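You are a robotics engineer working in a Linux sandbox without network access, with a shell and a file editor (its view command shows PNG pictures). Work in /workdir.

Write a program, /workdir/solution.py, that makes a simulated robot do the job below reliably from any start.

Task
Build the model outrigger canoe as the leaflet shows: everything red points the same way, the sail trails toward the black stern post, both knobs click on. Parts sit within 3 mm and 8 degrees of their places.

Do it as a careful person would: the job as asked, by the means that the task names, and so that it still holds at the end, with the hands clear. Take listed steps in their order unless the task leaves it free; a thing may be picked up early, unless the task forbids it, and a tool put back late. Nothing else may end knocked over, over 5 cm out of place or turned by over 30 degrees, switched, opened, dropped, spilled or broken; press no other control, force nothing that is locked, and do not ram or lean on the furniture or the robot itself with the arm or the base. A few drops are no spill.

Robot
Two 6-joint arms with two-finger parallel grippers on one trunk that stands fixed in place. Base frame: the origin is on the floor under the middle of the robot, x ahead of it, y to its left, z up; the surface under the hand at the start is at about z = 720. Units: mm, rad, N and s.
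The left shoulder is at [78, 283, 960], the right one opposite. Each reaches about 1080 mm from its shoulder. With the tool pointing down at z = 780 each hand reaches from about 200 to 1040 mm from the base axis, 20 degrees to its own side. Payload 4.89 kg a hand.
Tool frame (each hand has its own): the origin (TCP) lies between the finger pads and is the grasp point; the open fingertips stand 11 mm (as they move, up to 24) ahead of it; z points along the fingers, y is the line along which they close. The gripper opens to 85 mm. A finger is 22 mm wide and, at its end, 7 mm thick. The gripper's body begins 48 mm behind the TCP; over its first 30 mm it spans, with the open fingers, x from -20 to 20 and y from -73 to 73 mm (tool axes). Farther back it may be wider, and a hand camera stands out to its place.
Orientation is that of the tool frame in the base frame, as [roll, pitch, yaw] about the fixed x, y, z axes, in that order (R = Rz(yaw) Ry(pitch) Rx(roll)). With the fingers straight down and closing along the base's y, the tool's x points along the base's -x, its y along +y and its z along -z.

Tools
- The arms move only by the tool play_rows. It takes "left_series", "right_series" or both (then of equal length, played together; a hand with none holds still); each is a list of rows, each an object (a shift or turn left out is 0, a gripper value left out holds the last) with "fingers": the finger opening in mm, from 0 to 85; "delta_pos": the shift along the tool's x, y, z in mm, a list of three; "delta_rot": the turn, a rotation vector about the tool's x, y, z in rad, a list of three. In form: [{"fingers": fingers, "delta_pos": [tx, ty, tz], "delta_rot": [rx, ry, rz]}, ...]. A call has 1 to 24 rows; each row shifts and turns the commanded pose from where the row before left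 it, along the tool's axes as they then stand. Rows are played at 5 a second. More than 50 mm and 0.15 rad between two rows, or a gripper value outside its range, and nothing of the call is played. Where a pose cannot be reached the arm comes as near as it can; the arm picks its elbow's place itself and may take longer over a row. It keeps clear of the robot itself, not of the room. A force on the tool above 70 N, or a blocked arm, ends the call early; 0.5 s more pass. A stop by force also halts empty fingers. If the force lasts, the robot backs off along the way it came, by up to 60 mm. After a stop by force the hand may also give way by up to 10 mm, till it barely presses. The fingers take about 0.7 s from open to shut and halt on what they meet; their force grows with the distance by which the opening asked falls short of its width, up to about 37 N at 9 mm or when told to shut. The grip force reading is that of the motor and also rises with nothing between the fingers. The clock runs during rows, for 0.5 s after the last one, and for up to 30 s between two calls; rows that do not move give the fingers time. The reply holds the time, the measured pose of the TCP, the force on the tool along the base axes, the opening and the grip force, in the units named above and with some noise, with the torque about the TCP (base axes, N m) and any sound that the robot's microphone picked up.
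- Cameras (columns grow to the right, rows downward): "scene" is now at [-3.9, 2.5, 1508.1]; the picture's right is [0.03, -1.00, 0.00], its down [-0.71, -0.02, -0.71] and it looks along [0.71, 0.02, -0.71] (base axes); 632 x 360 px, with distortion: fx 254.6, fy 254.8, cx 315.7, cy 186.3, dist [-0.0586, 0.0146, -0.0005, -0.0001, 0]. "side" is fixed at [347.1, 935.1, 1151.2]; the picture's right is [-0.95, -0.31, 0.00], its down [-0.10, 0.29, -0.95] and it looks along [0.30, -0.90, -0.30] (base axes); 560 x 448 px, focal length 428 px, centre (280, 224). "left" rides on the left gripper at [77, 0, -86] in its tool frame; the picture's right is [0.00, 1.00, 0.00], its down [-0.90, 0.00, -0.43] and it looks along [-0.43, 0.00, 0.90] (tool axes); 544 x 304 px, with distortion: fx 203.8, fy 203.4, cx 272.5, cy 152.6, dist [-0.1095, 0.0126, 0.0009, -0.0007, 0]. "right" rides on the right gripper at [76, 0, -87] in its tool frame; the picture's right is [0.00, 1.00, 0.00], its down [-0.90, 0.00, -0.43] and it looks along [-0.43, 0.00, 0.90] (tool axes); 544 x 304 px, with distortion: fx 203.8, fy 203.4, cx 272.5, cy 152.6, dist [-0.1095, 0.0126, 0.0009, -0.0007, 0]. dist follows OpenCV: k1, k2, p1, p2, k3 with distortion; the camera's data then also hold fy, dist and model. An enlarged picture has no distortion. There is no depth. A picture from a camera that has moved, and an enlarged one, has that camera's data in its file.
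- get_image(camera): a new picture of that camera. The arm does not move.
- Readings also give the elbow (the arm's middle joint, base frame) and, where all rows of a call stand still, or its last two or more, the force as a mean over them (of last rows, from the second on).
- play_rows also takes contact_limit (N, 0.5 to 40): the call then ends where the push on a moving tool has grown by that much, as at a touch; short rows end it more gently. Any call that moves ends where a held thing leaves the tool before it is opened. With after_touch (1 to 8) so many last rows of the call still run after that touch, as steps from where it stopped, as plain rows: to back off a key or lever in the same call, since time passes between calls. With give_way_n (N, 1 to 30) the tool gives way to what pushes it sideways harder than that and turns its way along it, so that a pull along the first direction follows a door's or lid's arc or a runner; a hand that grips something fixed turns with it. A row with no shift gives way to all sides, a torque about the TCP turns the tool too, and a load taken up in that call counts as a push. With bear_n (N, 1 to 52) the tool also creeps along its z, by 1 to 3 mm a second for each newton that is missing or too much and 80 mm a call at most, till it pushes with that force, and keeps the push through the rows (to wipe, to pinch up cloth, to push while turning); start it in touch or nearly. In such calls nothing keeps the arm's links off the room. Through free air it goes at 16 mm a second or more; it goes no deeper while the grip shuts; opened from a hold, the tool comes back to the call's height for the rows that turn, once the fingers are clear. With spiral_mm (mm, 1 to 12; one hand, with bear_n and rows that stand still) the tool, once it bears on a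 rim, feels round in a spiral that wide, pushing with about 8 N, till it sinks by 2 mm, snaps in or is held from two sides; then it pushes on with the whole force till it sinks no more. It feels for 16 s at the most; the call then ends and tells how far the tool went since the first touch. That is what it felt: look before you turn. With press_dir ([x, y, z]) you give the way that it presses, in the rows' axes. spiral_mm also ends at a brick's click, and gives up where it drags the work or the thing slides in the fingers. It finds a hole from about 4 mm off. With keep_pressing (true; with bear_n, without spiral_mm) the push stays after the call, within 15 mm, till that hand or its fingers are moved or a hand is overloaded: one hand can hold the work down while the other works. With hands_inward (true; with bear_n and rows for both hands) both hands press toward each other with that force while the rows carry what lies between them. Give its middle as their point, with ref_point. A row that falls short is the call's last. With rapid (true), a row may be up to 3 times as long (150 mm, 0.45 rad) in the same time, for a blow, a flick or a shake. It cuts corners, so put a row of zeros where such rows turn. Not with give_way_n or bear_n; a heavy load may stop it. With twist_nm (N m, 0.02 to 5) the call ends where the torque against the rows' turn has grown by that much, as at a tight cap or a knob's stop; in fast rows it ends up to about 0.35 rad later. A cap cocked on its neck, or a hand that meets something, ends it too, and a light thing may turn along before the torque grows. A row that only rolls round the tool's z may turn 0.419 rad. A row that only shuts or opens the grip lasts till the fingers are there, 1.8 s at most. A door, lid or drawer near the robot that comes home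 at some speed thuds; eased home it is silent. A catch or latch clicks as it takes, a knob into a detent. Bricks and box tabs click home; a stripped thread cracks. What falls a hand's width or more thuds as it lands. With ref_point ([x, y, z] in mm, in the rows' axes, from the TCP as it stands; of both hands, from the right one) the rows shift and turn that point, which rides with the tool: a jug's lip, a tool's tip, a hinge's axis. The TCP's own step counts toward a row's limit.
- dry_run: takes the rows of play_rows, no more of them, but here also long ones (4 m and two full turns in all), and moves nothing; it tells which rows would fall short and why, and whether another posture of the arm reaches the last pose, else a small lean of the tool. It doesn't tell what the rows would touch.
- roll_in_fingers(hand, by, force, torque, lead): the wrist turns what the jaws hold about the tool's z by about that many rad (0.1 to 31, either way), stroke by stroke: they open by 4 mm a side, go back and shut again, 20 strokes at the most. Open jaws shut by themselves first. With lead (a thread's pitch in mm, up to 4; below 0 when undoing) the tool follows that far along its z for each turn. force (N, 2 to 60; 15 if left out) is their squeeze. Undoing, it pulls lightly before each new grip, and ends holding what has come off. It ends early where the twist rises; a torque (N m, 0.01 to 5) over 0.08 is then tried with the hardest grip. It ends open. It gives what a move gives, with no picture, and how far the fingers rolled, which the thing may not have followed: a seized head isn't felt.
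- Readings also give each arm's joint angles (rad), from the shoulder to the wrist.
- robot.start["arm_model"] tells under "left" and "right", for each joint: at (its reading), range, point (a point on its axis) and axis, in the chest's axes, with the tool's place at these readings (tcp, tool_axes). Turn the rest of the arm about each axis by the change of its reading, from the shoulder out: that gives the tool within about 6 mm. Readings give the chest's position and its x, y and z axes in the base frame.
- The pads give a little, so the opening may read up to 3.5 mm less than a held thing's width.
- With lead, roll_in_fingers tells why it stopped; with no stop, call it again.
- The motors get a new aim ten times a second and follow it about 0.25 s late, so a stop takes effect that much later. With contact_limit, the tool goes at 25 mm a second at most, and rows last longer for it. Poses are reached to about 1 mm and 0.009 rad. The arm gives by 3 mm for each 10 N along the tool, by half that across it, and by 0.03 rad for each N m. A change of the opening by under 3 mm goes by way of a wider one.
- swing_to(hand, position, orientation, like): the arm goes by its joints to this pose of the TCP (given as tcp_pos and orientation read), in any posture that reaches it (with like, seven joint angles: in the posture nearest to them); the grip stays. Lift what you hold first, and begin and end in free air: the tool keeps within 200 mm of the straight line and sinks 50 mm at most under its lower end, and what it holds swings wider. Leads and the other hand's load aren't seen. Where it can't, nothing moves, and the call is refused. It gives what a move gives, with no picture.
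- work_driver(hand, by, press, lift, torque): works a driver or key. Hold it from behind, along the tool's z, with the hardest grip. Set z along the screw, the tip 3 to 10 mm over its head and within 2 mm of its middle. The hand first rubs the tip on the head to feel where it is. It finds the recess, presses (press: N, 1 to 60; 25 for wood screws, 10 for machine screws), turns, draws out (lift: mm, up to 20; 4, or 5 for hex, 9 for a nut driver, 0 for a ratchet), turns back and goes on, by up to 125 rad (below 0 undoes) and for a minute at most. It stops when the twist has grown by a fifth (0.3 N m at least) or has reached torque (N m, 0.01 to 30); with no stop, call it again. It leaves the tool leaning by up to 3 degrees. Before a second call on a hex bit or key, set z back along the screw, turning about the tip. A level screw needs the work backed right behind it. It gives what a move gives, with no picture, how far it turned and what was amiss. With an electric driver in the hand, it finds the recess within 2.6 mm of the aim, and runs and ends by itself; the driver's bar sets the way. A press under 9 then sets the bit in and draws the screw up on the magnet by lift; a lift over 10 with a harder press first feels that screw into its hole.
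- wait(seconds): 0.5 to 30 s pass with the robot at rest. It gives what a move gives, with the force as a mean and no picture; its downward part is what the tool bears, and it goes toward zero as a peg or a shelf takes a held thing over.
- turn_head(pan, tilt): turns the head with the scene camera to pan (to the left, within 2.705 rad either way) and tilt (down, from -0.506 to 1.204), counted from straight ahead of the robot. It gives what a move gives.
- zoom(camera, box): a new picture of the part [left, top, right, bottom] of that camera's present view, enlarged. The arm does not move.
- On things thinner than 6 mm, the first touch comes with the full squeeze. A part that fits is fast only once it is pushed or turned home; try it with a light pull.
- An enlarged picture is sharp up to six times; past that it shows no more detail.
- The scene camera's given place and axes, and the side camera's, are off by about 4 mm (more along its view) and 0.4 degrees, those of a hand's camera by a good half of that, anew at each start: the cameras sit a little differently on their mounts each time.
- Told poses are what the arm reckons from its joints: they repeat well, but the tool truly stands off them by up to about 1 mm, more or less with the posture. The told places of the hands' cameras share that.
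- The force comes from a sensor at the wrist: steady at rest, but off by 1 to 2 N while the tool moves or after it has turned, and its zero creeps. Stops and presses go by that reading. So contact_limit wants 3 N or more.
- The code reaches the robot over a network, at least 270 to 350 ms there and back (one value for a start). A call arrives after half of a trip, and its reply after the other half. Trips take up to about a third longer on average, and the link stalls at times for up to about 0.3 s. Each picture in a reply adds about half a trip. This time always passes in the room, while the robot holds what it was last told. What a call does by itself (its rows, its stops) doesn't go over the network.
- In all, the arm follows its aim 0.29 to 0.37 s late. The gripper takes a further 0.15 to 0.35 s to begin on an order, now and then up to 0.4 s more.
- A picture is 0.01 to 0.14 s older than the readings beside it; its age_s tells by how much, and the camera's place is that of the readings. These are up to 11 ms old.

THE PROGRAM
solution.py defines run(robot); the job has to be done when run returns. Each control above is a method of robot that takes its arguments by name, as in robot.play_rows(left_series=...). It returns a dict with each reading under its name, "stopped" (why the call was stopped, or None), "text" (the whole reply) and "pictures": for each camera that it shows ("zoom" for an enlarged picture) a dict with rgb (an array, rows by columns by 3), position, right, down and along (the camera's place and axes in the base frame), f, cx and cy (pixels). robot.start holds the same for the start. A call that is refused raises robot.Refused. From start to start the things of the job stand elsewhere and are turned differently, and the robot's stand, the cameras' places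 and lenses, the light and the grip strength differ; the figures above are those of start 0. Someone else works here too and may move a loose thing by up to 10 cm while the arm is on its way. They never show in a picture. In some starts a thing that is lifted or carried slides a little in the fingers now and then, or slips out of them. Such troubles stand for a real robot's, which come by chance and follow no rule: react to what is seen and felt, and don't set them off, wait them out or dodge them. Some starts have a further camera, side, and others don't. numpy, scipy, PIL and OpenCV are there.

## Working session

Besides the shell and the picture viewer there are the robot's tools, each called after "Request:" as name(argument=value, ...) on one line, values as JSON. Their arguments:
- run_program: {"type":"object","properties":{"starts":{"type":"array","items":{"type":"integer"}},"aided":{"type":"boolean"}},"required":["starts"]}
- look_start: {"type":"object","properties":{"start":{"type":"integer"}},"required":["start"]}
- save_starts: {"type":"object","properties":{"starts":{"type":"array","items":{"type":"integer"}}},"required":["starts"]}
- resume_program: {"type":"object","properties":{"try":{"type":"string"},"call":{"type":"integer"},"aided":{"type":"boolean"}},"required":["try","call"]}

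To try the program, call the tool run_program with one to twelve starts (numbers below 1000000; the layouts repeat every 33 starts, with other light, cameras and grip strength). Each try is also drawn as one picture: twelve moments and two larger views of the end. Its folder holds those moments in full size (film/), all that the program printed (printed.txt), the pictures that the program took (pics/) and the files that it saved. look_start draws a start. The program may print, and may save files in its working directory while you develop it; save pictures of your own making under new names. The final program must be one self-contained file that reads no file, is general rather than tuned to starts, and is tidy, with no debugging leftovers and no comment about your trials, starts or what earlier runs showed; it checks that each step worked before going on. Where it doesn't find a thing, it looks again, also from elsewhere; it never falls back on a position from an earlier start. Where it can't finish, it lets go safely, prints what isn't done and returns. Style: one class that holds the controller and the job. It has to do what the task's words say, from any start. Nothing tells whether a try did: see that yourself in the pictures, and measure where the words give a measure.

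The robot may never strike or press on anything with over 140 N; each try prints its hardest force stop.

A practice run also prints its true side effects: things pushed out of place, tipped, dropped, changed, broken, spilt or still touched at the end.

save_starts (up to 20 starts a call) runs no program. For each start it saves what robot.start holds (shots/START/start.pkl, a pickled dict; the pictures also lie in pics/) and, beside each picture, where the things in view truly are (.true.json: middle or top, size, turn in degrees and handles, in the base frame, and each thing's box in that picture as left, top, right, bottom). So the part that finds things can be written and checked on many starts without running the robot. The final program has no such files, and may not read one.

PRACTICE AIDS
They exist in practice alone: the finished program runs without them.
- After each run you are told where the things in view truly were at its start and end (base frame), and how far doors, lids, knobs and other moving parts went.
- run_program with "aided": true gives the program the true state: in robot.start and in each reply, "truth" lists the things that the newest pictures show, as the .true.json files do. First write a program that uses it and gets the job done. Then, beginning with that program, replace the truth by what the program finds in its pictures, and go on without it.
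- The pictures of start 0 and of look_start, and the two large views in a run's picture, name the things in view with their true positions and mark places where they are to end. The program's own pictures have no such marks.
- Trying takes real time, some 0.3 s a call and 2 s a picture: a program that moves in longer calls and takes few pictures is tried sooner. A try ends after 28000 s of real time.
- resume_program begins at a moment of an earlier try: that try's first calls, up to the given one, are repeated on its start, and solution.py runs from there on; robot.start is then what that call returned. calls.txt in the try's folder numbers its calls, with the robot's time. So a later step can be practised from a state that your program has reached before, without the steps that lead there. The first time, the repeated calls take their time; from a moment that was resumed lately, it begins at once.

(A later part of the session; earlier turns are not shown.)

```bash
cd /workdir && cat src/30_job.py
```

```text
    # ------------------------------------------------------------ planning

    def place_of(self, number):
        return self.fixtures["hull"] @ frame(STEPS[number][1])

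    def awkwardness(self, hand, part, poses, grips, widths, rise, turn=0, any_side=True):
        """How awkward each grip is on the part at each of these poses, and the tool's pose for it.

        The hand must also be free to come and go along its fingers, and to rise with the part; only
        for the thinnest hold may it graze the table. A turn swings it about the vertical through its
        fingertips. With any_side, a grip is taken from whichever of the part's like sides suits best.
        """
        same = part.kind.same if any_side else np.eye(4)[None]
        tools = np.array(poses)[:, None, None] @ (same @ grips[:, None] @ frame(Z * 20))
        tools[..., :3] = frame(turn=Z * turn) @ tools[..., :3]
        tools[..., 3] -= 20 * tools[..., 2]
        flat, openings = tools.reshape(-1, 4, 4), np.tile(np.repeat(widths, len(same)), len(poses))
        tilt = np.arccos(np.clip(-flat[:, 2, 2], -1, 1))
        gaps, strain = np.where(tilt < QUARTER + 0.05, ROOMY, -1.0), np.zeros(len(flat))
        bodies, places = self.bodies(part) + self.keep_out(), np.repeat(poses, len(grips) * len(same), 0)
        for (back, up), width in product(((0, 0), (BACK_OFF, 0), (0, rise), (BACK_OFF / 2, 0), (0, rise / 2)),
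                                         set(widths)):
            live = np.flatnonzero((gaps > 0) & (openings == width))
            joints, good = joints_for(hand, frame(Z * up) @ flat[live] @ frame(-Z * back))
            gaps[live[~good]], live, joints = -1, live[good], joints[good]
            if len(live):
                margins = np.minimum(joints - JOINT_LOW, JOINT_HIGH - joints)
                strain[live] = np.maximum(strain[live], np.exp(-margins / 0.15).sum(1)
                                          + 0.03 * norm(joints - self.joints(hand), axis=1))
                centres, radii = self.arm_balls(hand, joints, hand_balls(opening_for(width)))
                low = (centres[..., 2] - radii).min(1) < self.table - (1.5 if width < 5 else 0.1)
                gaps[live] = gap_to_bodies(centres, radii, bodies, np.where(low, -ROOMY, gaps[live]))
                gaps[live] = gap_to_own_arm(hand, joints, part.kind, frame(Z * up) @ places[live], gaps[live])
        costs = np.where(gaps > 0, tilt + tilt ** 2 + 3 * strain + 4 * np.exp(-abs(gaps) / 4), np.inf)
        costs = costs.reshape(tools.shape[:3])
        return costs.min(2), np.take_along_axis(tools, costs.argmin(2)[..., None, None, None], 2)[:, :, 0]

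    def free_spots(self, without=None):
        """Spots on the table in front of the stand, the roomiest first."""
        spots = apply(self.fixtures["hull"], list(product((0, -80, 80, -160, 160), (-270, -330), [0])))
        room = sum(gap_to_bodies(spots[:, None], [reach], self.bodies(without), np.full(len(spots), 99.0))
                   for reach in (30, 55, 80))
        return spots[np.argsort(-room, kind="stable")]

    def stages(self, part):
        """Poses in which a part could be set down on a free spot."""
        kind, balls = part.kind, part_balls(part.kind.name)
        poses = np.array([frame(spot, Z * turn) @ rest for spot in self.free_spots(part)[:3:2]
                          for rest in kind.rests for turn in headings(kind, rest, 8)])
        gaps = gap_to_bodies(carried(poses, balls), balls[:, 3] + 20, self.bodies(part), np.ones(len(poses)))
        return poses[gaps >= min(gaps.max(), 0)]

    def placing_costs(self, hand, part, number, poses):
        """How awkward it is to build a part in with each of its grips; a poor hold weighs heavily here."""
        grips, rise = grips_of(part.kind.name), part.kind.depth + HOVER
        costs = self.awkwardness(hand, part, [self.place_of(number)], poses, grips.widths, rise)[0][0]
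        return costs + 1.5 * grips.demerits + grips.demerits ** 2

    def best_stage(self, hand, part, number, poses, widths, costs):
        """Where, and with which of these grips, to set a part down so that it can be built in from there."""
        stages, grips = self.stages(part), grips_of(part.kind.name)
        onward = np.full(len(stages), 5.0 * DETOUR)
        for taker in SIDE:
            put = self.placing_costs(taker, part, number, grips.poses)
            best = cheapest(put, grips.widths)
            take = self.awkwardness(taker, part, stages, grips.poses[best], grips.widths[best], LIFT)[0]
            onward = np.minimum(onward, (take + put[best]).min(1))
        total, tools = self.awkwardness(hand, part, stages, poses, widths, LIFT)
        total += costs + onward[:, None]
        stage, index = np.unravel_index(total.argmin(), total.shape)
        return SimpleNamespace(cost=total.min(), index=index, pose=stages[stage], tool=tools[stage, index])

    def best_meeting(self, hand, part, number, poses, widths, costs):
        """Where, and with which of these grips, to offer a part to the other hand, and how that takes it."""
        taker, grips = OTHER[hand], grips_of(part.kind.name)
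        put = np.where(grips.plain, 0, 1) + self.placing_costs(taker, part, number, grips.poses)
        takes = cheapest(put, grips.widths)
        middle = apply(self.fixtures["hull"], (0, -270, 110 + np.ptp(corners_of(part.kind.shape)[:, 2]) / 2))
        meetings = np.array([frame(middle * (1, 0, 1), X * roll) @ turn @ frame(-middle_of(part.kind.shape))
                             for roll in (0, 0.39, 0.79, -0.39) for turn in SQUARE_TURNS])
        give, offers = self.awkwardness(hand, part, meetings, poses, widths, 0, any_side=False)
        take, reaches = self.awkwardness(taker, part, meetings, grips.poses[takes], grips.widths[takes], 0,
                                         any_side=False)
        gaps = np.zeros((len(poses), len(takes)))
        for (i, j), _ in np.ndenumerate(gaps):
            own, other = hand_balls(opening_for(widths[i])), hand_balls(opening_for(grips.widths[takes[j]]))
            gaps[i, j] = gap_to_balls(carried(poses[[i]], own), own[:, 3],
                                      apply(grips.poses[takes[j]], other[:, :3]), other[:, 3])[0]
        wrists = [SIDE[hand] * (tools[..., 1, 3] - TOOL_LENGTH * tools[..., 1, 2]) for tools in (offers, reaches)]
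        total = ((give / 2 + costs)[:, :, None] + (take / 2 + put[takes])[:, None] + 12 * np.exp(-abs(gaps) / 8)
                 + np.where((gaps > 5) & (wrists[0][:, :, None] - wrists[1][:, None] > 200), 0, np.inf))
        meeting, index, j = np.unravel_index(total.argmin(), total.shape)
        return SimpleNamespace(cost=total.min(), index=index, tool=offers[meeting, index],
                               grip=grips.poses[takes[j]], width=grips.widths[takes[j]])

    def takes(self, hand, part, skews):
        """For each grip on a lying part: its awkwardness, the tool's pose, the resulting grip and the span.

        With a skew (turn, lean, nod) the open fingers stand askew to the part, and straighten it as they shut.
        """
        grips, balls, options = grips_of(part.kind.name), part_balls(part.kind.name), []
        for turn, lean, nod in skews:
            spans = grips.widths / np.cos(turn) + 22 * np.tan(abs(turn)) + 8 * abs(lean)
            tips = grips.poses @ [frame(Z * (20 - abs(lean) * (width / 2 + 12) - abs(nod) * 11), Y * nod)
                                  for width in grips.widths]
            poses = tips @ frame(turn=X * lean) @ frame(Z * -20)
            (costs,), (tools,) = self.awkwardness(hand, part, [part.pose], poses, spans, LIFT, turn)
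            if lean:
                swung = gap_to_bodies(carried(tools @ inv(poses), balls), balls[:, 3] - 6, self.bodies(part),
                                      np.ones(len(tools)))
                good = (swung > 0) & (grips.widths < 40) & (grips.widths * abs(lean) < 5)
                good &= clears(part.kind.name, inv(part.pose) @ tools, spans)
                costs += np.where(good, DETOUR + 10 * abs(turn) + 20 * abs(lean), np.inf)
            options.append((costs, tools, tips @ frame(Z * -20), spans))
        best = np.argmin([option[0] for option in options], axis=0)
        return [np.array(column)[best, np.arange(len(best))] for column in zip(*options)]

    def routes(self, part, number):
        """Ways to pick a part up for a step, each with what is to be done with it next.

        Only if no plain way is good is it handed over, set down, or gripped askew.
        """
        grips, routes = grips_of(part.kind.name), []
        changes = ((None, None), (self.hand_over, self.best_meeting), (self.set_down, self.best_stage))
        for askew in (0, 0.5, 1, 1, 1, 1):
            skews = self.random.uniform(-askew, askew, (40 if askew else 1, 3)) * (0.6, 0.27, 0.09)
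            takes = {hand: self.takes(hand, part, skews) for hand in SIDE}
            for change, planner in changes:
                for hand, (costs, tools, poses, spans) in takes.items():
                    best = cheapest(costs + grips.demerits, grips.widths)
                    if not np.isfinite(costs[best[0]]):
                        continue
                    if change:
                        plan = planner(hand, part, number, poses[best], grips.widths[best],
                                       (costs + grips.demerits)[best])
                        index, cost = best[plan.index], plan.cost + DETOUR
                    else:
                        total = costs + self.placing_costs(hand, part, number, poses)
                        index, cost = total.argmin(), total.min()
                    if np.isfinite(cost):
                        routes.append(SimpleNamespace(
                            cost=cost, part=part, hand=hand, change=change, tool=tools[index], grip=poses[index],
                            width=grips.widths[index], opening=opening_for(spans[index])))
                if any(route.cost < DETOUR + (15 if change else 4) for route in routes):
                    return routes
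            if routes and askew:
                break
        return routes

    # ------------------------------------------------------------ handling

    def candidates(self, name):
        """The parts of a kind that are best seen, as many as are still to be built."""
        wanted = KINDS[name].count - sum(part.kind.name == name for part in self.built.values())
        return sorted((part for part in self.loose if part.kind.name == name), key=lambda part: -part.belief)[:wanted]

    def resolve_doubts(self, name):
        for part in self.candidates(name):
            if not part.plain or part.belief <= SURE:
                self.succeeds(self.examine, part.kind, centre_of(part), part)

    def find(self, name):
        """Makes sure of the parts of a kind, looking ever more thoroughly while one is missing."""
        suspicions, nooks = ([(self.examine, KINDS[name], place) for place in places] for places in (
            self.upset.get(name, ()), [apply(self.fixtures[fixture], spot) for fixture, spot in NOOKS]))
        self.resolve_doubts(name)
        for look in ((self.look_round,), *suspicions, (self.search, [name]), *nooks):
            if name in self.missing():
                self.succeeds(*look)
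                self.resolve_doubts(name)
        if not self.candidates(name):
            raise RuntimeError(f"no {name} is to be seen")

    def line_up(self, route):
        """Brings the hand before its part and looks; tells whether that still lies there within reach."""
        hand, part, before = route.hand, route.part, route.part.pose
        self.park(OTHER[hand])
        if abs(self.opening(hand) - route.opening) > 1.5:
            self.set_fingers(hand, route.opening)
        self.travel(hand, route.tool @ frame(-Z * BACK_OFF))
        around = apply(route.tool, ring(Z * 20, 40))
        self.observe(self.look(hand, np.r_[apply(before, corners_of(part.kind.shape)), around]), part)
        route.tool = part.pose @ inv(before) @ route.tool
        return (id(part) in map(id, self.loose) and norm(turn_of(inv(before) @ part.pose)) < 0.3
                and self.is_clear(hand, route.tool, route.opening, part, 1))

    def approach(self, number):
        """Chooses a part and a route for this step, and lines a hand up with it."""
        name = STEPS[number][0]
        for _ in range(6):
            self.find(name)
            parts = self.candidates(name)
            routes = [route for part in parts for route in self.routes(part, number)]
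            if not routes:
                for part in parts:
                    part.plain = False
                self.upset[name] = [centre_of(parts[0])]
                continue
            route = min(routes, key=lambda route: route.cost + 20 * (route.part.belief <= SURE))
            if self.line_up(route):
                return route
            if all(norm(centre_of(part) - centre_of(route.part)) > 130 for part in self.candidates(name)):
                self.inspect(centre_of(route.part), 150)
        raise RuntimeError(f"no grip reaches the {name}")

    def is_clear(self, hand, tool, opening, without, slack):
        """Whether the hand reaches a pose and fits there, give or take some slack."""
        balls = hand_balls(opening)
        tools = np.array([tool @ frame(-Z * back) for back in (0, BACK_OFF / 2)])
        joints = joints_for(hand, tools)[0]
        return (np.minimum(joints - JOINT_LOW, JOINT_HIGH - joints).min() > -0.12 and gap_to_bodies(
            carried(tools, balls), balls[:, 3], self.bodies(without), np.ones(2)).min() > -slack)

    def is_firm(self, hold):
        return -4 < self.opening(hold.hand) - hold.width < 2.5

    def holding(self):
        """Makes sure that the part still sits between the fingers."""
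        held = self.held
        if self.opening(held.hand) < max(held.width - SQUEEZE, 0) + 1.5:
            self.held = None
        if not self.is_firm(held):
            raise RuntimeError(f"the {held.kind.name} has slipped")

    def grasp(self, hand, kind, tool, grip, width):
        """Moves in along the fingers and shuts them; gives the hold if the part is between them."""
        self.trail.append(tool[:3, 3])
        self.glide(hand, tool @ frame(-Z * (BACK_OFF - 8)))
        if not self.feel(hand, tool, 4, 8):
            opening = self.opening(hand)
            self.set_fingers(hand, max(width - SQUEEZE, 0))
            miss = inv(tool) @ self.tool(hand)
            hold = SimpleNamespace(hand=hand, kind=kind, width=width,
                                   grip=grip @ frame(miss[:3, 3] * (1, 0, 1), turn_of(miss) * Y))
            if self.is_firm(hold):
                return hold
            self.set_fingers(hand, min(opening, 85))
        self.glide(hand, tool @ frame(-Z * BACK_OFF), 8)
        raise RuntimeError(f"the fingers did not get hold of the {kind.name}")

    def pick(self, route):
        self.forget(route.part)
        self.held = self.grasp(route.hand, route.part.kind, route.tool, route.grip, route.width)
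< truncated lines 245-349 >
... if found.support < 0.3:
            raise RuntimeError("the canoe is not where it was")
        self.move_fixture("hull", axes_frame((*found.pose[:2, 3], self.table), found.pose[:3, 1], Z))
        return found.pose @ frame(STEPS[number][1])

    def measure_joint(self, number):
        """Measures the held part and its place; gives the hand's view and the place.

        The sail's place leans with the mast, and the head's camera adds a view across the hand's.
        """
        views = [self.view_joint(self.held.hand, number, self.held_pose())]
        place = self.measure_place(views[0], number)
        if self.held.kind.name == "sail":
            hull, mast = place @ inv(frame(STEPS[number][1])), self.built[number - 1]
            views.append(self.view_canoe())
            foot = hull @ frame(STEPS[number - 1][1])
            leaning = self.fit(views, mast.kind.shape, foot, (0.2, 0.2, 0.1, 0.015, 0.015, 1e-3),
                               self.bodies(mast) + [(SHAPES["sail"], self.held_pose())], foot)
            self.trace_mast(leaning, foot)
            if leaning.support < 0.2:
                raise RuntimeError("the mast is not in its place")
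            place = frame(apply(leaning.pose - foot, Z * MAST_LENGTH)) @ place
        self.measure_grip(views)
        return views[0], place

    @staticmethod
    def is_home(view, pose, place):
        """Whether a part is at its place, allowing for how poorly a view tells distance."""
        miss, ray = (pose - place)[:3, 3], unit((place - view.pose)[:3, 3])
        return norm(np.cross(miss, ray)) < 1.9 and abs(miss @ ray) < 5 and norm(turn_of(inv(place) @ pose)) < 0.09

    @staticmethod
    def next_try(home, misses):
        """The sideways shift from home that is likeliest to go in, given the ways down that did not.

        A chamfer may have pushed the hand toward the hole on such a way.
        """
        offsets = np.array(list(product(np.arange(-4.5, 4.6, 0.3), np.arange(-3, 3.1, 0.3))))
        chance = np.exp(-norm(offsets / (0.8, 0.5), axis=1))
        shifts = offsets @ axes_frame((0, 0, 0), home[:3, 1], -Z)[:3, :2].T
        for miss in misses:
            start, end = (miss - home)[:, :2, 3]
            hint = unit(shifts[:, :2] - start) @ np.clip(end - start, -0.8, 0.8)
            away = norm(shifts[:, :2] - start, axis=1)
            chance *= (0.04 + ramp(away, 0.7, 1.3)) * np.exp(2.5 * hint * (away < 2.5))
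        return shifts[((cdist(shifts, shifts) < 0.85) @ chance).argmax()]

    def peck(self, number):
        """Lowers the held part, lifting and shifting it a little each time that it meets a rim.

        It is pushed only so hard that it does not slide in the fingers. Tells whether it went home
        rather than stuck fast.
        """
        held, hand, kind, misses = self.held, self.held.hand, self.held.kind, []
        limit = float(np.clip(0.24 * self.state[hand + "_gripper_force"], 4, 10))
        while len(misses) < 12:
            self.holding()
            grip = held.grip
            view, place = self.measure_joint(number)
            self.trace_peck(place)
            if norm(apply(held.grip - grip, [LEVEL, Z * -15]), axis=1).max() > 1.2:
                misses = [miss @ inv(grip) @ held.grip for miss in misses]
            if misses:
                if self.has_snapped() or self.is_seated(view, place, lenient=len(misses) > 2):
                    return True
                if not self.lift_off(view, place):
                    return False
            home = place @ held.grip
            home = frame(self.next_try(home, misses)) @ home
            above = frame(Z * (kind.depth + 3.5)) @ home
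            if not self.is_clear(hand, above, held.width, None, 3):
                raise RuntimeError(f"the {kind.name} has turned too far in the fingers")
            self.glide(hand, above, 5)
            if norm((self.aim[hand] - above)[:2, 3]) > 0.3:
                self.glide(hand, above)
            start = self.tool(hand)
            if not self.feel(hand, frame(Z * -8) @ home, 0.6 + limit / 10, limit):
                self.glide(hand, frame(Z * (self.tool(hand) - home)[2, 3]) @ home)
            misses.append(np.array([start, self.tool(hand)]))
        raise RuntimeError(f"the {kind.name} does not go home")

    def is_seated(self, view, place, lenient):
        """Whether the held part is so far home that it will slide the rest of the way by itself."""
        kind = self.held.kind
        spare = max(kind.depth - 12, 0) / 3
        proud = SNAP if kind.name == "knob" else kind.depth / 3.5 if lenient else spare
        return any(self.is_home(view, self.held_pose(), frame(Z * height) @ place)
                   for height in np.linspace(-spare, proud, 7))

    def lift_off(self, view, place):
        """Lifts the held part off a rim, if it comes; the rim's height tells how far from the camera it is."""
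        held, hand, kind, pose = self.held, self.held.hand, self.held.kind, self.held_pose()
        sunk, ray = kind.depth - (pose - place)[2, 3], unit((view.pose - pose)[:3, 3])
        if kind.name not in ("float", "boom", "seat") and -10 < sunk < 2 + 5 * ray[2]:
            held.grip = inv(frame(min(2 * ray[2], 0.9) * (sunk - 0.7) * ray) @ pose) @ self.tool(hand)
        return not self.feel(hand, frame(Z * (4 + max(sunk, 0))) @ self.aim[hand], 3, 7)

    def has_snapped(self):
        return self.heard.rfind("snap") > self.heard.rfind("pop")

    def click_on(self, hand, number):
        """Presses on a knob with the lowest point of the shut fingers until it snaps."""
        tool, top = self.aim[hand], apply(self.place_of(number), Z * 17)
        tip = (-np.clip(30 * tool[2, 0], -8, 8), 0, fingertip(0))
        press = frame(top - apply(tool, tip)) @ tool
        self.set_fingers(hand, 0)
        for force in (18, 30):
            if not self.has_snapped():
                self.glide(hand, frame(Z * 7) @ press)
                self.feel(hand, frame(Z * -0.7 * force) @ press, 2, force)
        self.glide(hand, frame(Z * 10) @ press)
        self.glide(hand, tool)
        self.set_fingers(hand, 27)
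        if not self.has_snapped():
            raise RuntimeError("the knob does not click on")

    def insert(self, number):
        held, hand, kind = self.held, self.held.hand, self.held.kind
        costs, tools = self.awkwardness(hand, held, [self.place_of(number)], held.grip[None], [held.width],
                                        kind.depth + HOVER)
        turn = inv(self.place_of(number)) @ tools[0, 0] @ inv(held.grip)
        if not np.isfinite(costs[0, 0]):
            raise RuntimeError(f"the {kind.name} cannot be put in with this grip")
        self.travel(hand, frame(Z * (kind.depth + HOVER)) @ tools[0, 0])
        self.holding()
        self.feel(hand, frame(Z * (kind.depth + 10)) @ tools[0, 0], 5, 8)
        held.grip = grip = turn @ held.grip
        self.heard = ""
        went_home = self.peck(number)
        self.built[number] = sighting(kind, self.place_of(number) @ sag_of(kind))
        self.release()
        if kind.name == "knob" and not self.has_snapped():
            self.click_on(hand, number)
        view = self.view_joint(hand, number, self.built[number].pose)
        if kind.name == "sail" and went_home:
            self.trim_sail(held, number)
        plain = kind.name != "sail" and norm((held.grip - grip)[:3, 3]) < 3
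        self.verify(number, view, 3 if not went_home else 1 if plain else 2)

    def view_part(self, part, earlier=()):
        """A hand's view of a part that is built in: from above, or else unlike the earlier views."""
        corners = apply(part.pose, corners_of(part.kind.shape))
        hand = self.peer(centre_of(part), 130 + 0.7 * np.ptp(corners, axis=0).max(), part, earlier)
        return self.look(hand, np.r_[corners + 35, corners - 35], 1.0)

    def trim_sail(self, hold, number):
        """Takes hold of the sail again and turns it on its mast, if it does not trail straight aft."""
        hand, sail, shape = hold.hand, self.built[number], hold.kind.shape
        for _ in range(2):
            view = self.view_part(sail)
            place = self.measure_place(view, number) @ sag_of(sail.kind)
            found = self.fit([view], shape, place, (1.5, 1.5, 0.5, 0.02, 0.02, 0.06), self.bodies(sail), place)
            miss = inv(place) @ found.pose
            self.trace_trim(found, miss)
            if found.support < 0.35 or (abs(apply(miss, middle_of(shape))[1]) < 2 and abs(miss[1, 0]) < 0.05):
                return
            swung = place @ frame(turn=Z * miss[1, 0])
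            swung[:2, 3] = found.pose[:2, 3]
            self.park(OTHER[hand])
            self.travel(hand, swung @ hold.grip @ frame(-Z * BACK_OFF))
            self.held = self.grasp(hand, sail.kind, swung @ hold.grip, hold.grip, hold.width)
            self.feel(hand, place @ self.held.grip, 1, 7)
            self.release()

    def is_built(self, view, number):
        """Whether this view shows the step's part in its place; None if that place is hidden."""
        part, place = self.built[number], self.measure_place(view, number)
        place = place @ inv(self.place_of(number)) @ part.pose
        found = self.check(view, part.kind.shape, place, (1, 1, 1, 0.02, 0.02, 0.03), self.bodies(part), place)
        self.trace_verify(view, number, found, place)
        if found.seen < (0.14 if part.kind.name == "sail" else 0.35):
            return None
        return found.belief > 0.3 and self.is_home(view, found.pose, place)

    def verify(self, number, view, needed):
        """Checks that so many of up to three views show a part in its place; if not, it counts as loose again."""
        part, views, verdicts = self.built[number], [view], [self.is_built(view, number)]
        while verdicts.count(True) < needed and len(views) < 3:
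            views.append(self.view_part(part, views))
            verdicts.append(self.is_built(views[-1], number))
        if verdicts.count(True) < needed and False in verdicts:
            del self.built[number]
            self.find_on_peg(views, part.kind, self.place_of(number))
            raise RuntimeError(f"the {part.kind.name} is not in its place")

    def review(self):
        """Checks everything built so far, and takes off again what stands over a part that has gone astray."""
        for hand in SIDE:
            self.park(hand)
        view = self.view_canoe()
        for number in sorted(self.built):
            if not self.succeeds(self.verify, number, view, 1):
                self.suspect(number)
        for number in sorted(self.built, reverse=True):
            if any(carrier not in self.built for carrier in CARRIERS.get(number, ())):
                part = self.built.pop(number)
                self.loose.append(part)
                route = min(self.routes(part, number), key=lambda route: route.cost, default=None)
                if route and self.line_up(route):
                    self.pick(route)
                    self.set_down(number)

    # ------------------------------------------------------------ the job

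    def prepare(self):
        self.look_round()
        for hand in SIDE:
            self.calibrate(hand)
        self.park("left")
        self.measure_table("right")
        self.measure_hull()
        self.search(self.missing())

    def build(self, number):
        """Fetches the part of a step, changes the grip on it if need be, and builds it in."""
        self.trail = []
        if self.held:
            self.lay_aside()
        while not self.held:
            if len(self.trail) > 4:
                raise RuntimeError(f"no grip on the {STEPS[number][0]} will do")
            route = self.approach(number)
            self.pick(route)
            if route.change:
                route.change(number)
        self.insert(number)

    def suspect(self, number):
        """Notes where the part of a step that went wrong may have fallen."""
        name, places = STEPS[number][0], []
        for place in (*self.trail[::-1], self.place_of(number)[:3, 3]):
            if all(norm((place - other)[:2]) > 70 for other in places):
                places.append(np.r_[place[:2], self.table + 25])
        if self.trail or name not in self.upset:
            self.upset[name] = places

    def recover(self, number):
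        """Frees the hands after a step went wrong, and looks where things have got to."""
        if self.held:
            self.trail.append(self.held_pose()[:3, 3])
        self.suspect(number)
        if number in self.built and STEPS[number][0] == "knob" and not self.has_snapped():
            self.loose.append(self.built.pop(number))
        if self.held:
            self.succeeds(self.park, OTHER[self.held.hand])
            self.feel(self.held.hand, frame(Z * 40) @ self.aim[self.held.hand], 5, 9)
        for hand in SIDE:
            self.succeeds(self.park, hand)
        self.look_round()
        if self.held:
            self.succeeds(self.holding)
        if self.held:
            self.set_down(step_of(self.held.kind.name))
        if self.built:
            self.succeeds(self.find, STEPS[number][0])
            self.review()

    def succeeds(self, action, *arguments):
        """Tries something, and reports a mishap instead of passing it on."""
        try:
            action(*arguments)
        except (RuntimeError, self.robot.Refused) as trouble:
            print(trouble)
            self.trace_trouble(trouble)
            return False
        return True

    def next_step(self):
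        return min(set(range(len(STEPS))) - set(self.built), default=None)

    def attempt(self, number):
        """Does a step, or clears up after it. All is checked before the knobs lock it, and at the end."""
        if not self.succeeds(self.build, number):
            self.succeeds(self.recover, number)
        elif self.next_step() in (step_of("knob"), None):
            self.succeeds(self.review)

    def let_go(self):
        """Lowers what is held straight down until it rests on something, and opens the fingers."""
        hand = self.held.hand
        self.feel(hand, frame(Z * (self.table - self.aim[hand][2, 3])) @ self.aim[hand], 3, 4)
        self.release()

    def work(self):
        ready = any(self.succeeds(self.prepare) for _ in range(3))
        tried = []
        while ready and (number := self.next_step()) is not None and tried.count(number) < TRIES:
            tried.append(number)
            self.attempt(number)
        for action in (self.lay_aside, self.let_go):
            if self.held:
                self.succeeds(action)
        for hand in 2 * list(SIDE):
            self.succeeds(self.park, hand)
        left = ", ".join(name for number, (name, _) in enumerate(STEPS) if number not in self.built)
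        print(f"not built in: {left}" if left else "the canoe is built")


def run(robot):
    CanoeBuilder(robot).work()
```

```bash
cd /workdir && cat runs/030_start134/printed.txt | tail -30; grep -n "STEP" runs/030_start134/log.txt; tail -60 runs/030_start134/log.txt | cut -c1-220
```

```text
the strut has slipped
the boom has slipped
the boom does not go home
the strut is not in its place
the strut does not go home
the strut does not go home
the canoe is built
25:[27 t=81 c=31] STEP 0 float
33:[46 t=122 c=34] STEP 1 strut
41:[65 t=166 c=38] STEP 2 strut
90:[115 t=302 c=91] STEP 2 strut
98:[133 t=371 c=122] STEP 3 boom
146:[177 t=488 c=169] STEP 3 boom
175:[226 t=648 c=236] STEP 4 boom
269:[358 t=974 c=333] STEP 1 strut
322:[449 t=1178 c=380] STEP 1 strut
374:[534 t=1354 c=412] STEP 1 strut
382:[551 t=1389 c=415] STEP 4 boom
399:[573 t=1441 c=419] STEP 5 knob
408:[592 t=1482 c=421] STEP 6 knob
417:[609 t=1518 c=423] STEP 7 seat
425:[626 t=1553 c=424] STEP 8 prow board
435:[657 t=1631 c=428] STEP 9 stern post
443:[677 t=1672 c=430] STEP 10 mast
451:[694 t=1708 c=433] STEP 11 sail
[626 t=1553 c=424] STEP 8 prow board
[631 t=1571 c=426] PICK prow board left cost 19.1 hand_over w 76.0 tilt 1 at [523.8 360.1 725.9] b 0.79 err [-0.2  0.1 -0.1]
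[634 t=1578 c=426]   grasped left w 76.0 miss [0.1,0.1,-0.2] [-0.3,-0.3,0.0]° F [-0.8, -0.1, 1.4]
[642 t=1598 c=427]  hand [-0.8,-0.6,0.7] [0.7,-0.1,0.1]° s0.66 w 76.0 err0 [ 0.2 -0.9 -0. ] err [-0.4 -2.2 -0.1] yaw 0 tilt 46 | hull [-0.1,0.0,-0.1] s0.66
[645 t=1605 c=427]   grasped right w 12.1 miss [-0.2,0.4,0.3] [-0.1,0.0,0.0]° F [0.9, 0.2, 0.0]
[651 t=1620 c=427]  hand [0.9,0.1,0.4] [0.0,0.5,-0.3]° s0.63 w 12.1 err0 [-0.5 -0.7  0.7] err [-0.3  0.1  0.1] yaw -90 tilt 1 | hull [-0.6,0.2,0.4] s0.73
      off [-1.0,0.0,20.7] [-0.1,0.4,0.3]° F [-0.8, -0.2, 0.1]
[654 t=1626 c=427]  hand [0.1,0.0,-0.1] [0.0,0.3,-0.1]° s0.65 w 12.1 err0 [-0.6 -0.3 -0.4] err [-0.5 -0.2 -0.4] yaw -90 tilt 0 | hull [0.1,-0.1,0.2] s0.69
      off [-0.6,-0.1,0.3] [-0.1,0.1,0.3]° F [0.1, 0.0, 1.7]
[657 t=1631 c=428]   VERIFY True [-0.5,-0.1,-0.3] [0.1,0.2,-0.1]° b 0.73 seen 1.00 goal-truth [-0.3 -0.9  0.2] yaw -90 tilt 0 | hull [0.0,0.3,0.5] s0.71
[657 t=1631 c=428] STEP 9 stern post
[663 t=1645 c=429] PICK stern post left cost 3.4 None w 22.0 tilt 10 at [765.3 355.8 778.3] b 0.58 err [ 0.3 -0.2 -0.7]
[666 t=1652 c=429]   grasped left w 22.0 miss [-0.2,-0.4,0.4] [0.2,-0.2,0.1]° F [-0.4, -0.1, 0.5]
[671 t=1660 c=430]  hand [-0.1,-0.1,-0.1] [0.0,0.1,0.0]° s0.80 w 22.0 err0 [ 0.2  0.1 -0.7] err [ 0.3  0.  -0.6] yaw -90 tilt 0 | hull [0.9,0.5,0.4] s0.70
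      off [-0.4,0.2,21.4] [0.0,0.0,-0.1]° F [0.5, -0.4, 0.1]
[674 t=1667 c=430]  hand [0.2,-0.1,-0.1] [0.1,0.2,0.0]° s0.73 w 22.0 err0 [ 0.3  0.2 -0.8] err [ 0.2  0.2 -0.8] yaw -90 tilt 0 | hull [-0.4,0.4,0.0] s0.66
      off [0.0,-0.3,-0.4] [-0.2,-0.2,-0.1]° F [-0.4, 1.2, 1.7]
[677 t=1672 c=430]   VERIFY True [-0.1,-0.1,-0.7] [-0.2,-0.2,-0.2]° b 0.77 seen 0.99 goal-truth [ 0.2 -0.2 -0.3] yaw -90 tilt 0 | hull [0.2,-0.3,0.2] s0.67
[677 t=1672 c=430] STEP 10 mast
[680 t=1678 c=432] PICK mast left cost 0.9 None w 10 tilt 0 at [658.  384.5 777.3] b 0.99 err [-0.   0.5  0.3]
[683 t=1684 c=432]   grasped left w 9.5 miss [0.2,0.2,-0.4] [0.0,0.1,-0.1]° F [-0.3, 0.3, 0.0]
[688 t=1694 c=432]  hand [-0.2,0.1,-0.1] [-0.1,-0.1,0.1]° s0.79 w 9.5 err0 [0.3 0.7 0.1] err [0.5 0.6 0.1] yaw -121 tilt 0 | hull [-0.8,0.0,0.2] s0.74
      off [1.0,1.2,33.8] [0.3,-0.1,0.0]° F [0.0, -0.1, 0.9]
[691 t=1703 c=433]  hand [0.4,0.1,-0.1] [-0.1,0.3,0.0]° s0.74 w 9.5 err0 [ 0.5 -0.4  0.2] err [ 0.3 -0.4  0.3] yaw -121 tilt 0 | hull [0.0,0.4,0.3] s0.73
      off [-0.2,0.2,-0.2] [-0.1,0.1,-0.1]° F [-0.7, 0.1, 1.4]
[694 t=1708 c=433]   VERIFY True [-0.1,0.0,0.1] [-0.2,0.1,0.1]° b 0.81 seen 0.92 goal-truth [-0.1  0.5  0.2] yaw -120 tilt 0 | hull [0.1,-0.1,0.3] s0.74
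[694 t=1708 c=433] STEP 11 sail
[699 t=1720 c=436] PICK sail left cost 16.5 hand_over w 6.6 tilt 8 at [827.  366.6 854.2] b 0.69 err [-0.   0.6 -0.8]
[702 t=1727 c=436]   grasped left w 6.8 miss [0.1,-0.1,0.1] [-0.3,-0.2,0.0]° F [-0.1, -1.0, 1.0]
[710 t=1746 c=437]  hand [0.6,-1.6,-0.1] [0.4,0.4,0.3]° s0.64 w 6.8 err0 [ 0.2 -0.  -1.6] err [-0.3  0.  -1.1] yaw -90 tilt 22 | hull [0.1,-0.1,0.3] s0.74
[713 t=1754 c=437]   grasped right w 18.0 miss [-0.5,-0.6,-0.4] [0.1,0.1,-0.1]° F [-0.2, -0.4, 0.6]
      mast [0.3,0.5,0.0] [-0.3,0.2,0.0]° s0.73 err [-1.4 -0.3 -0. ] across s0.73
[720 t=1768 c=438]  hand [0.5,0.1,-0.5] [-0.2,-0.2,-0.3]° s0.69 w 18.0 err0 [-0.  -0.3 -1.2] err [-0.4 -1.4 -1. ] yaw -90 tilt 0 | hull [0.7,-1.5,-0.2] s0.73
      off [-1.1,0.5,43.0] [0.3,0.4,0.7]° F [0.2, 0.0, 0.1]
      mast [0.6,1.1,0.0] [-0.6,0.3,0.0]° s0.70 err [-0.7 -0.7 -0.3] across s0.73
[726 t=1780 c=439]  hand [0.0,0.1,0.0] [-0.1,0.0,0.2]° s0.73 w 18.0 err0 [-0.  -1.8 -0.7] err [ 0.3 -1.9 -0.7] yaw -90 tilt 1 | hull [0.3,0.4,-0.5] s0.69
      off [-0.5,-0.3,-0.2] [0.2,0.0,0.1]° F [-0.5, 0.1, 2.3]
[726 t=1780 c=439] INJECT yaw -4.1
[733 t=1798 c=439]   TRIM lat 2.7 yaw -3.8 s0.52 goal-truth [-0.6  0.6 -0.9] yaw -94 tilt 5 [[738.0, 95.0, 948.0]] | hull [-1.0,3.5,0.1] s0.62
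[738 t=1814 c=439]   grasped right w 18.0 miss [0.8,-0.1,-0.5] [-0.4,-0.1,0.2]° F [0.2, -1.3, 0.5]
[744 t=1830 c=440]   TRIM lat 0.6 yaw 1.7 s0.32 goal-truth [-2.3  0.1 -0.9] yaw -87 tilt 5 [[739.0, 95.0, 948.0]] | hull [0.5,-0.8,0.1] s0.61
[744 t=1830 c=440]   VERIFY True [-0.4,0.9,-0.7] [0.0,-0.4,-2.9]° b 0.79 seen 0.31 goal-truth [-5.  -0.3 -0.9] yaw -87 tilt 5 | hull [0.4,-2.6,-0.5] s0.68
[746 t=1832 c=441]   VERIFY True [0.0,0.5,0.0] [0.4,0.0,0.2]° b 0.22 seen 1.00 goal-truth [-2.1  0.1 -0.9] yaw -87 tilt 5 | hull [-0.5,2.9,0.0] s0.58
[748 t=1837 c=441]   VERIFY True [0.3,1.6,0.2] [-1.3,0.3,1.7]° b 0.33 seen 0.97 goal-truth [-2.9  1.3 -0.9] yaw -87 tilt 5 | hull [-1.2,-0.7,-0.3] s0.74
[748 t=1837 c=441] REVIEW
[750 t=1842 c=442]   VERIFY True [0.3,0.1,-0.1] [1.0,0.1,-0.1]° b 0.91 seen 0.94 goal-truth [ 1.   0.5 -0.3] yaw -90 tilt 0 | hull [0.1,0.0,0.0] s0.60
[750 t=1842 c=442]   VERIFY True [0.0,0.0,0.0] [-0.2,-0.2,0.0]° b 0.82 seen 0.20 goal-truth [ 1.   0.4 -0.3] yaw -31 tilt 0 | hull [0.1,0.0,0.0] s0.65
[752 t=1848 c=443]   VERIFY True [0.0,-0.5,0.2] [0.1,-0.5,0.0]° b 0.82 seen 0.61 goal-truth [ 0.4 -0.1 -0.3] yaw -31 tilt 0 | hull [0.6,-0.6,0.2] s0.58
[752 t=1848 c=443]   VERIFY True [-0.5,0.2,0.2] [0.3,-0.5,0.2]° b 0.71 seen 0.27 goal-truth [ 0.9  1.4 -0.3] yaw -75 tilt 180 | hull [-0.6,0.3,0.1] s0.66
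[754 t=1851 c=443]   VERIFY True [0.2,0.4,0.4] [0.3,-0.6,0.0]° b 0.83 seen 0.60 goal-truth [ 0.5  0.9 -0.3] yaw -75 tilt 180 | hull [0.5,-0.4,0.4] s0.67
[754 t=1851 c=443]   VERIFY True [-0.5,-0.1,-0.1] [-0.1,1.5,0.2]° b 0.74 seen 0.86 goal-truth [ 0.5  1.3 -0.3] yaw -90 tilt 0 | hull [-0.6,0.5,0.1] s0.65
[754 t=1851 c=444]   VERIFY True [0.2,-0.1,-0.1] [-0.1,0.1,-0.2]° b 0.90 seen 0.85 goal-truth [ 1.4  0.5 -0.3] yaw 90 tilt 0 | hull [-0.2,0.1,0.1] s0.65
[754 t=1851 c=444]   VERIFY True [-0.6,0.1,0.1] [-0.1,0.3,-0.1]° b 0.70 seen 1.00 goal-truth [ 1.   0.4 -0.8] yaw -7 tilt 0 | hull [0.1,0.0,0.0] s0.66
[754 t=1851 c=444]   VERIFY True [-0.1,0.1,0.1] [-0.1,0.2,0.0]° b 0.65 seen 1.00 goal-truth [ 1.   0.4 -0.8] yaw -35 tilt 0 | hull [-0.1,0.0,0.0] s0.65
[754 t=1851 c=444]   VERIFY True [0.0,0.0,0.0] [-0.3,0.6,0.0]° b 0.89 seen 0.99 goal-truth [1.  1.4 0.2] yaw 90 tilt 0 | hull [0.1,0.0,0.0] s0.64
[754 t=1851 c=444]   VERIFY True [-0.6,0.1,-0.2] [0.0,-0.3,0.4]° b 0.72 seen 0.95 goal-truth [ 1.8 -0.   0.2] yaw -90 tilt 0 | hull [0.0,-0.1,0.0] s0.66
[754 t=1851 c=445]   VERIFY True [0.1,-0.5,-0.4] [-0.2,-0.5,0.1]° b 0.82 seen 0.95 goal-truth [ 1.3  1.3 -0.3] yaw -90 tilt 0 | hull [0.0,0.2,0.0] s0.65
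[754 t=1851 c=445]   VERIFY True [-1.2,0.0,-0.1] [0.1,0.4,-0.3]° b 0.62 seen 0.45 goal-truth [-0.  -0.6 -0.8] yaw -119 tilt 3 | hull [-0.1,0.0,0.0] s0.67
[754 t=1851 c=445]   VERIFY True [0.1,0.7,0.8] [-2.6,0.5,2.3]° b 0.81 seen 1.00 goal-truth [-3.1  1.6 -0.9] yaw -87 tilt 5 | hull [-0.2,-0.1,0.0] s0.74
[754 t=1851 c=445] REVIEWED [0, 1, 2, 3, 4, 5, 6, 7, 8, 9, 10, 11]
```

```bash
cd /workdir && cp solution.py dev/keep/clean_031.py && python3 -c "import ast;ast.parse(open('solution.py').read())" && python3 -m pyflakes solution.py 2>/dev/null | head
```

```text
(no output)
```

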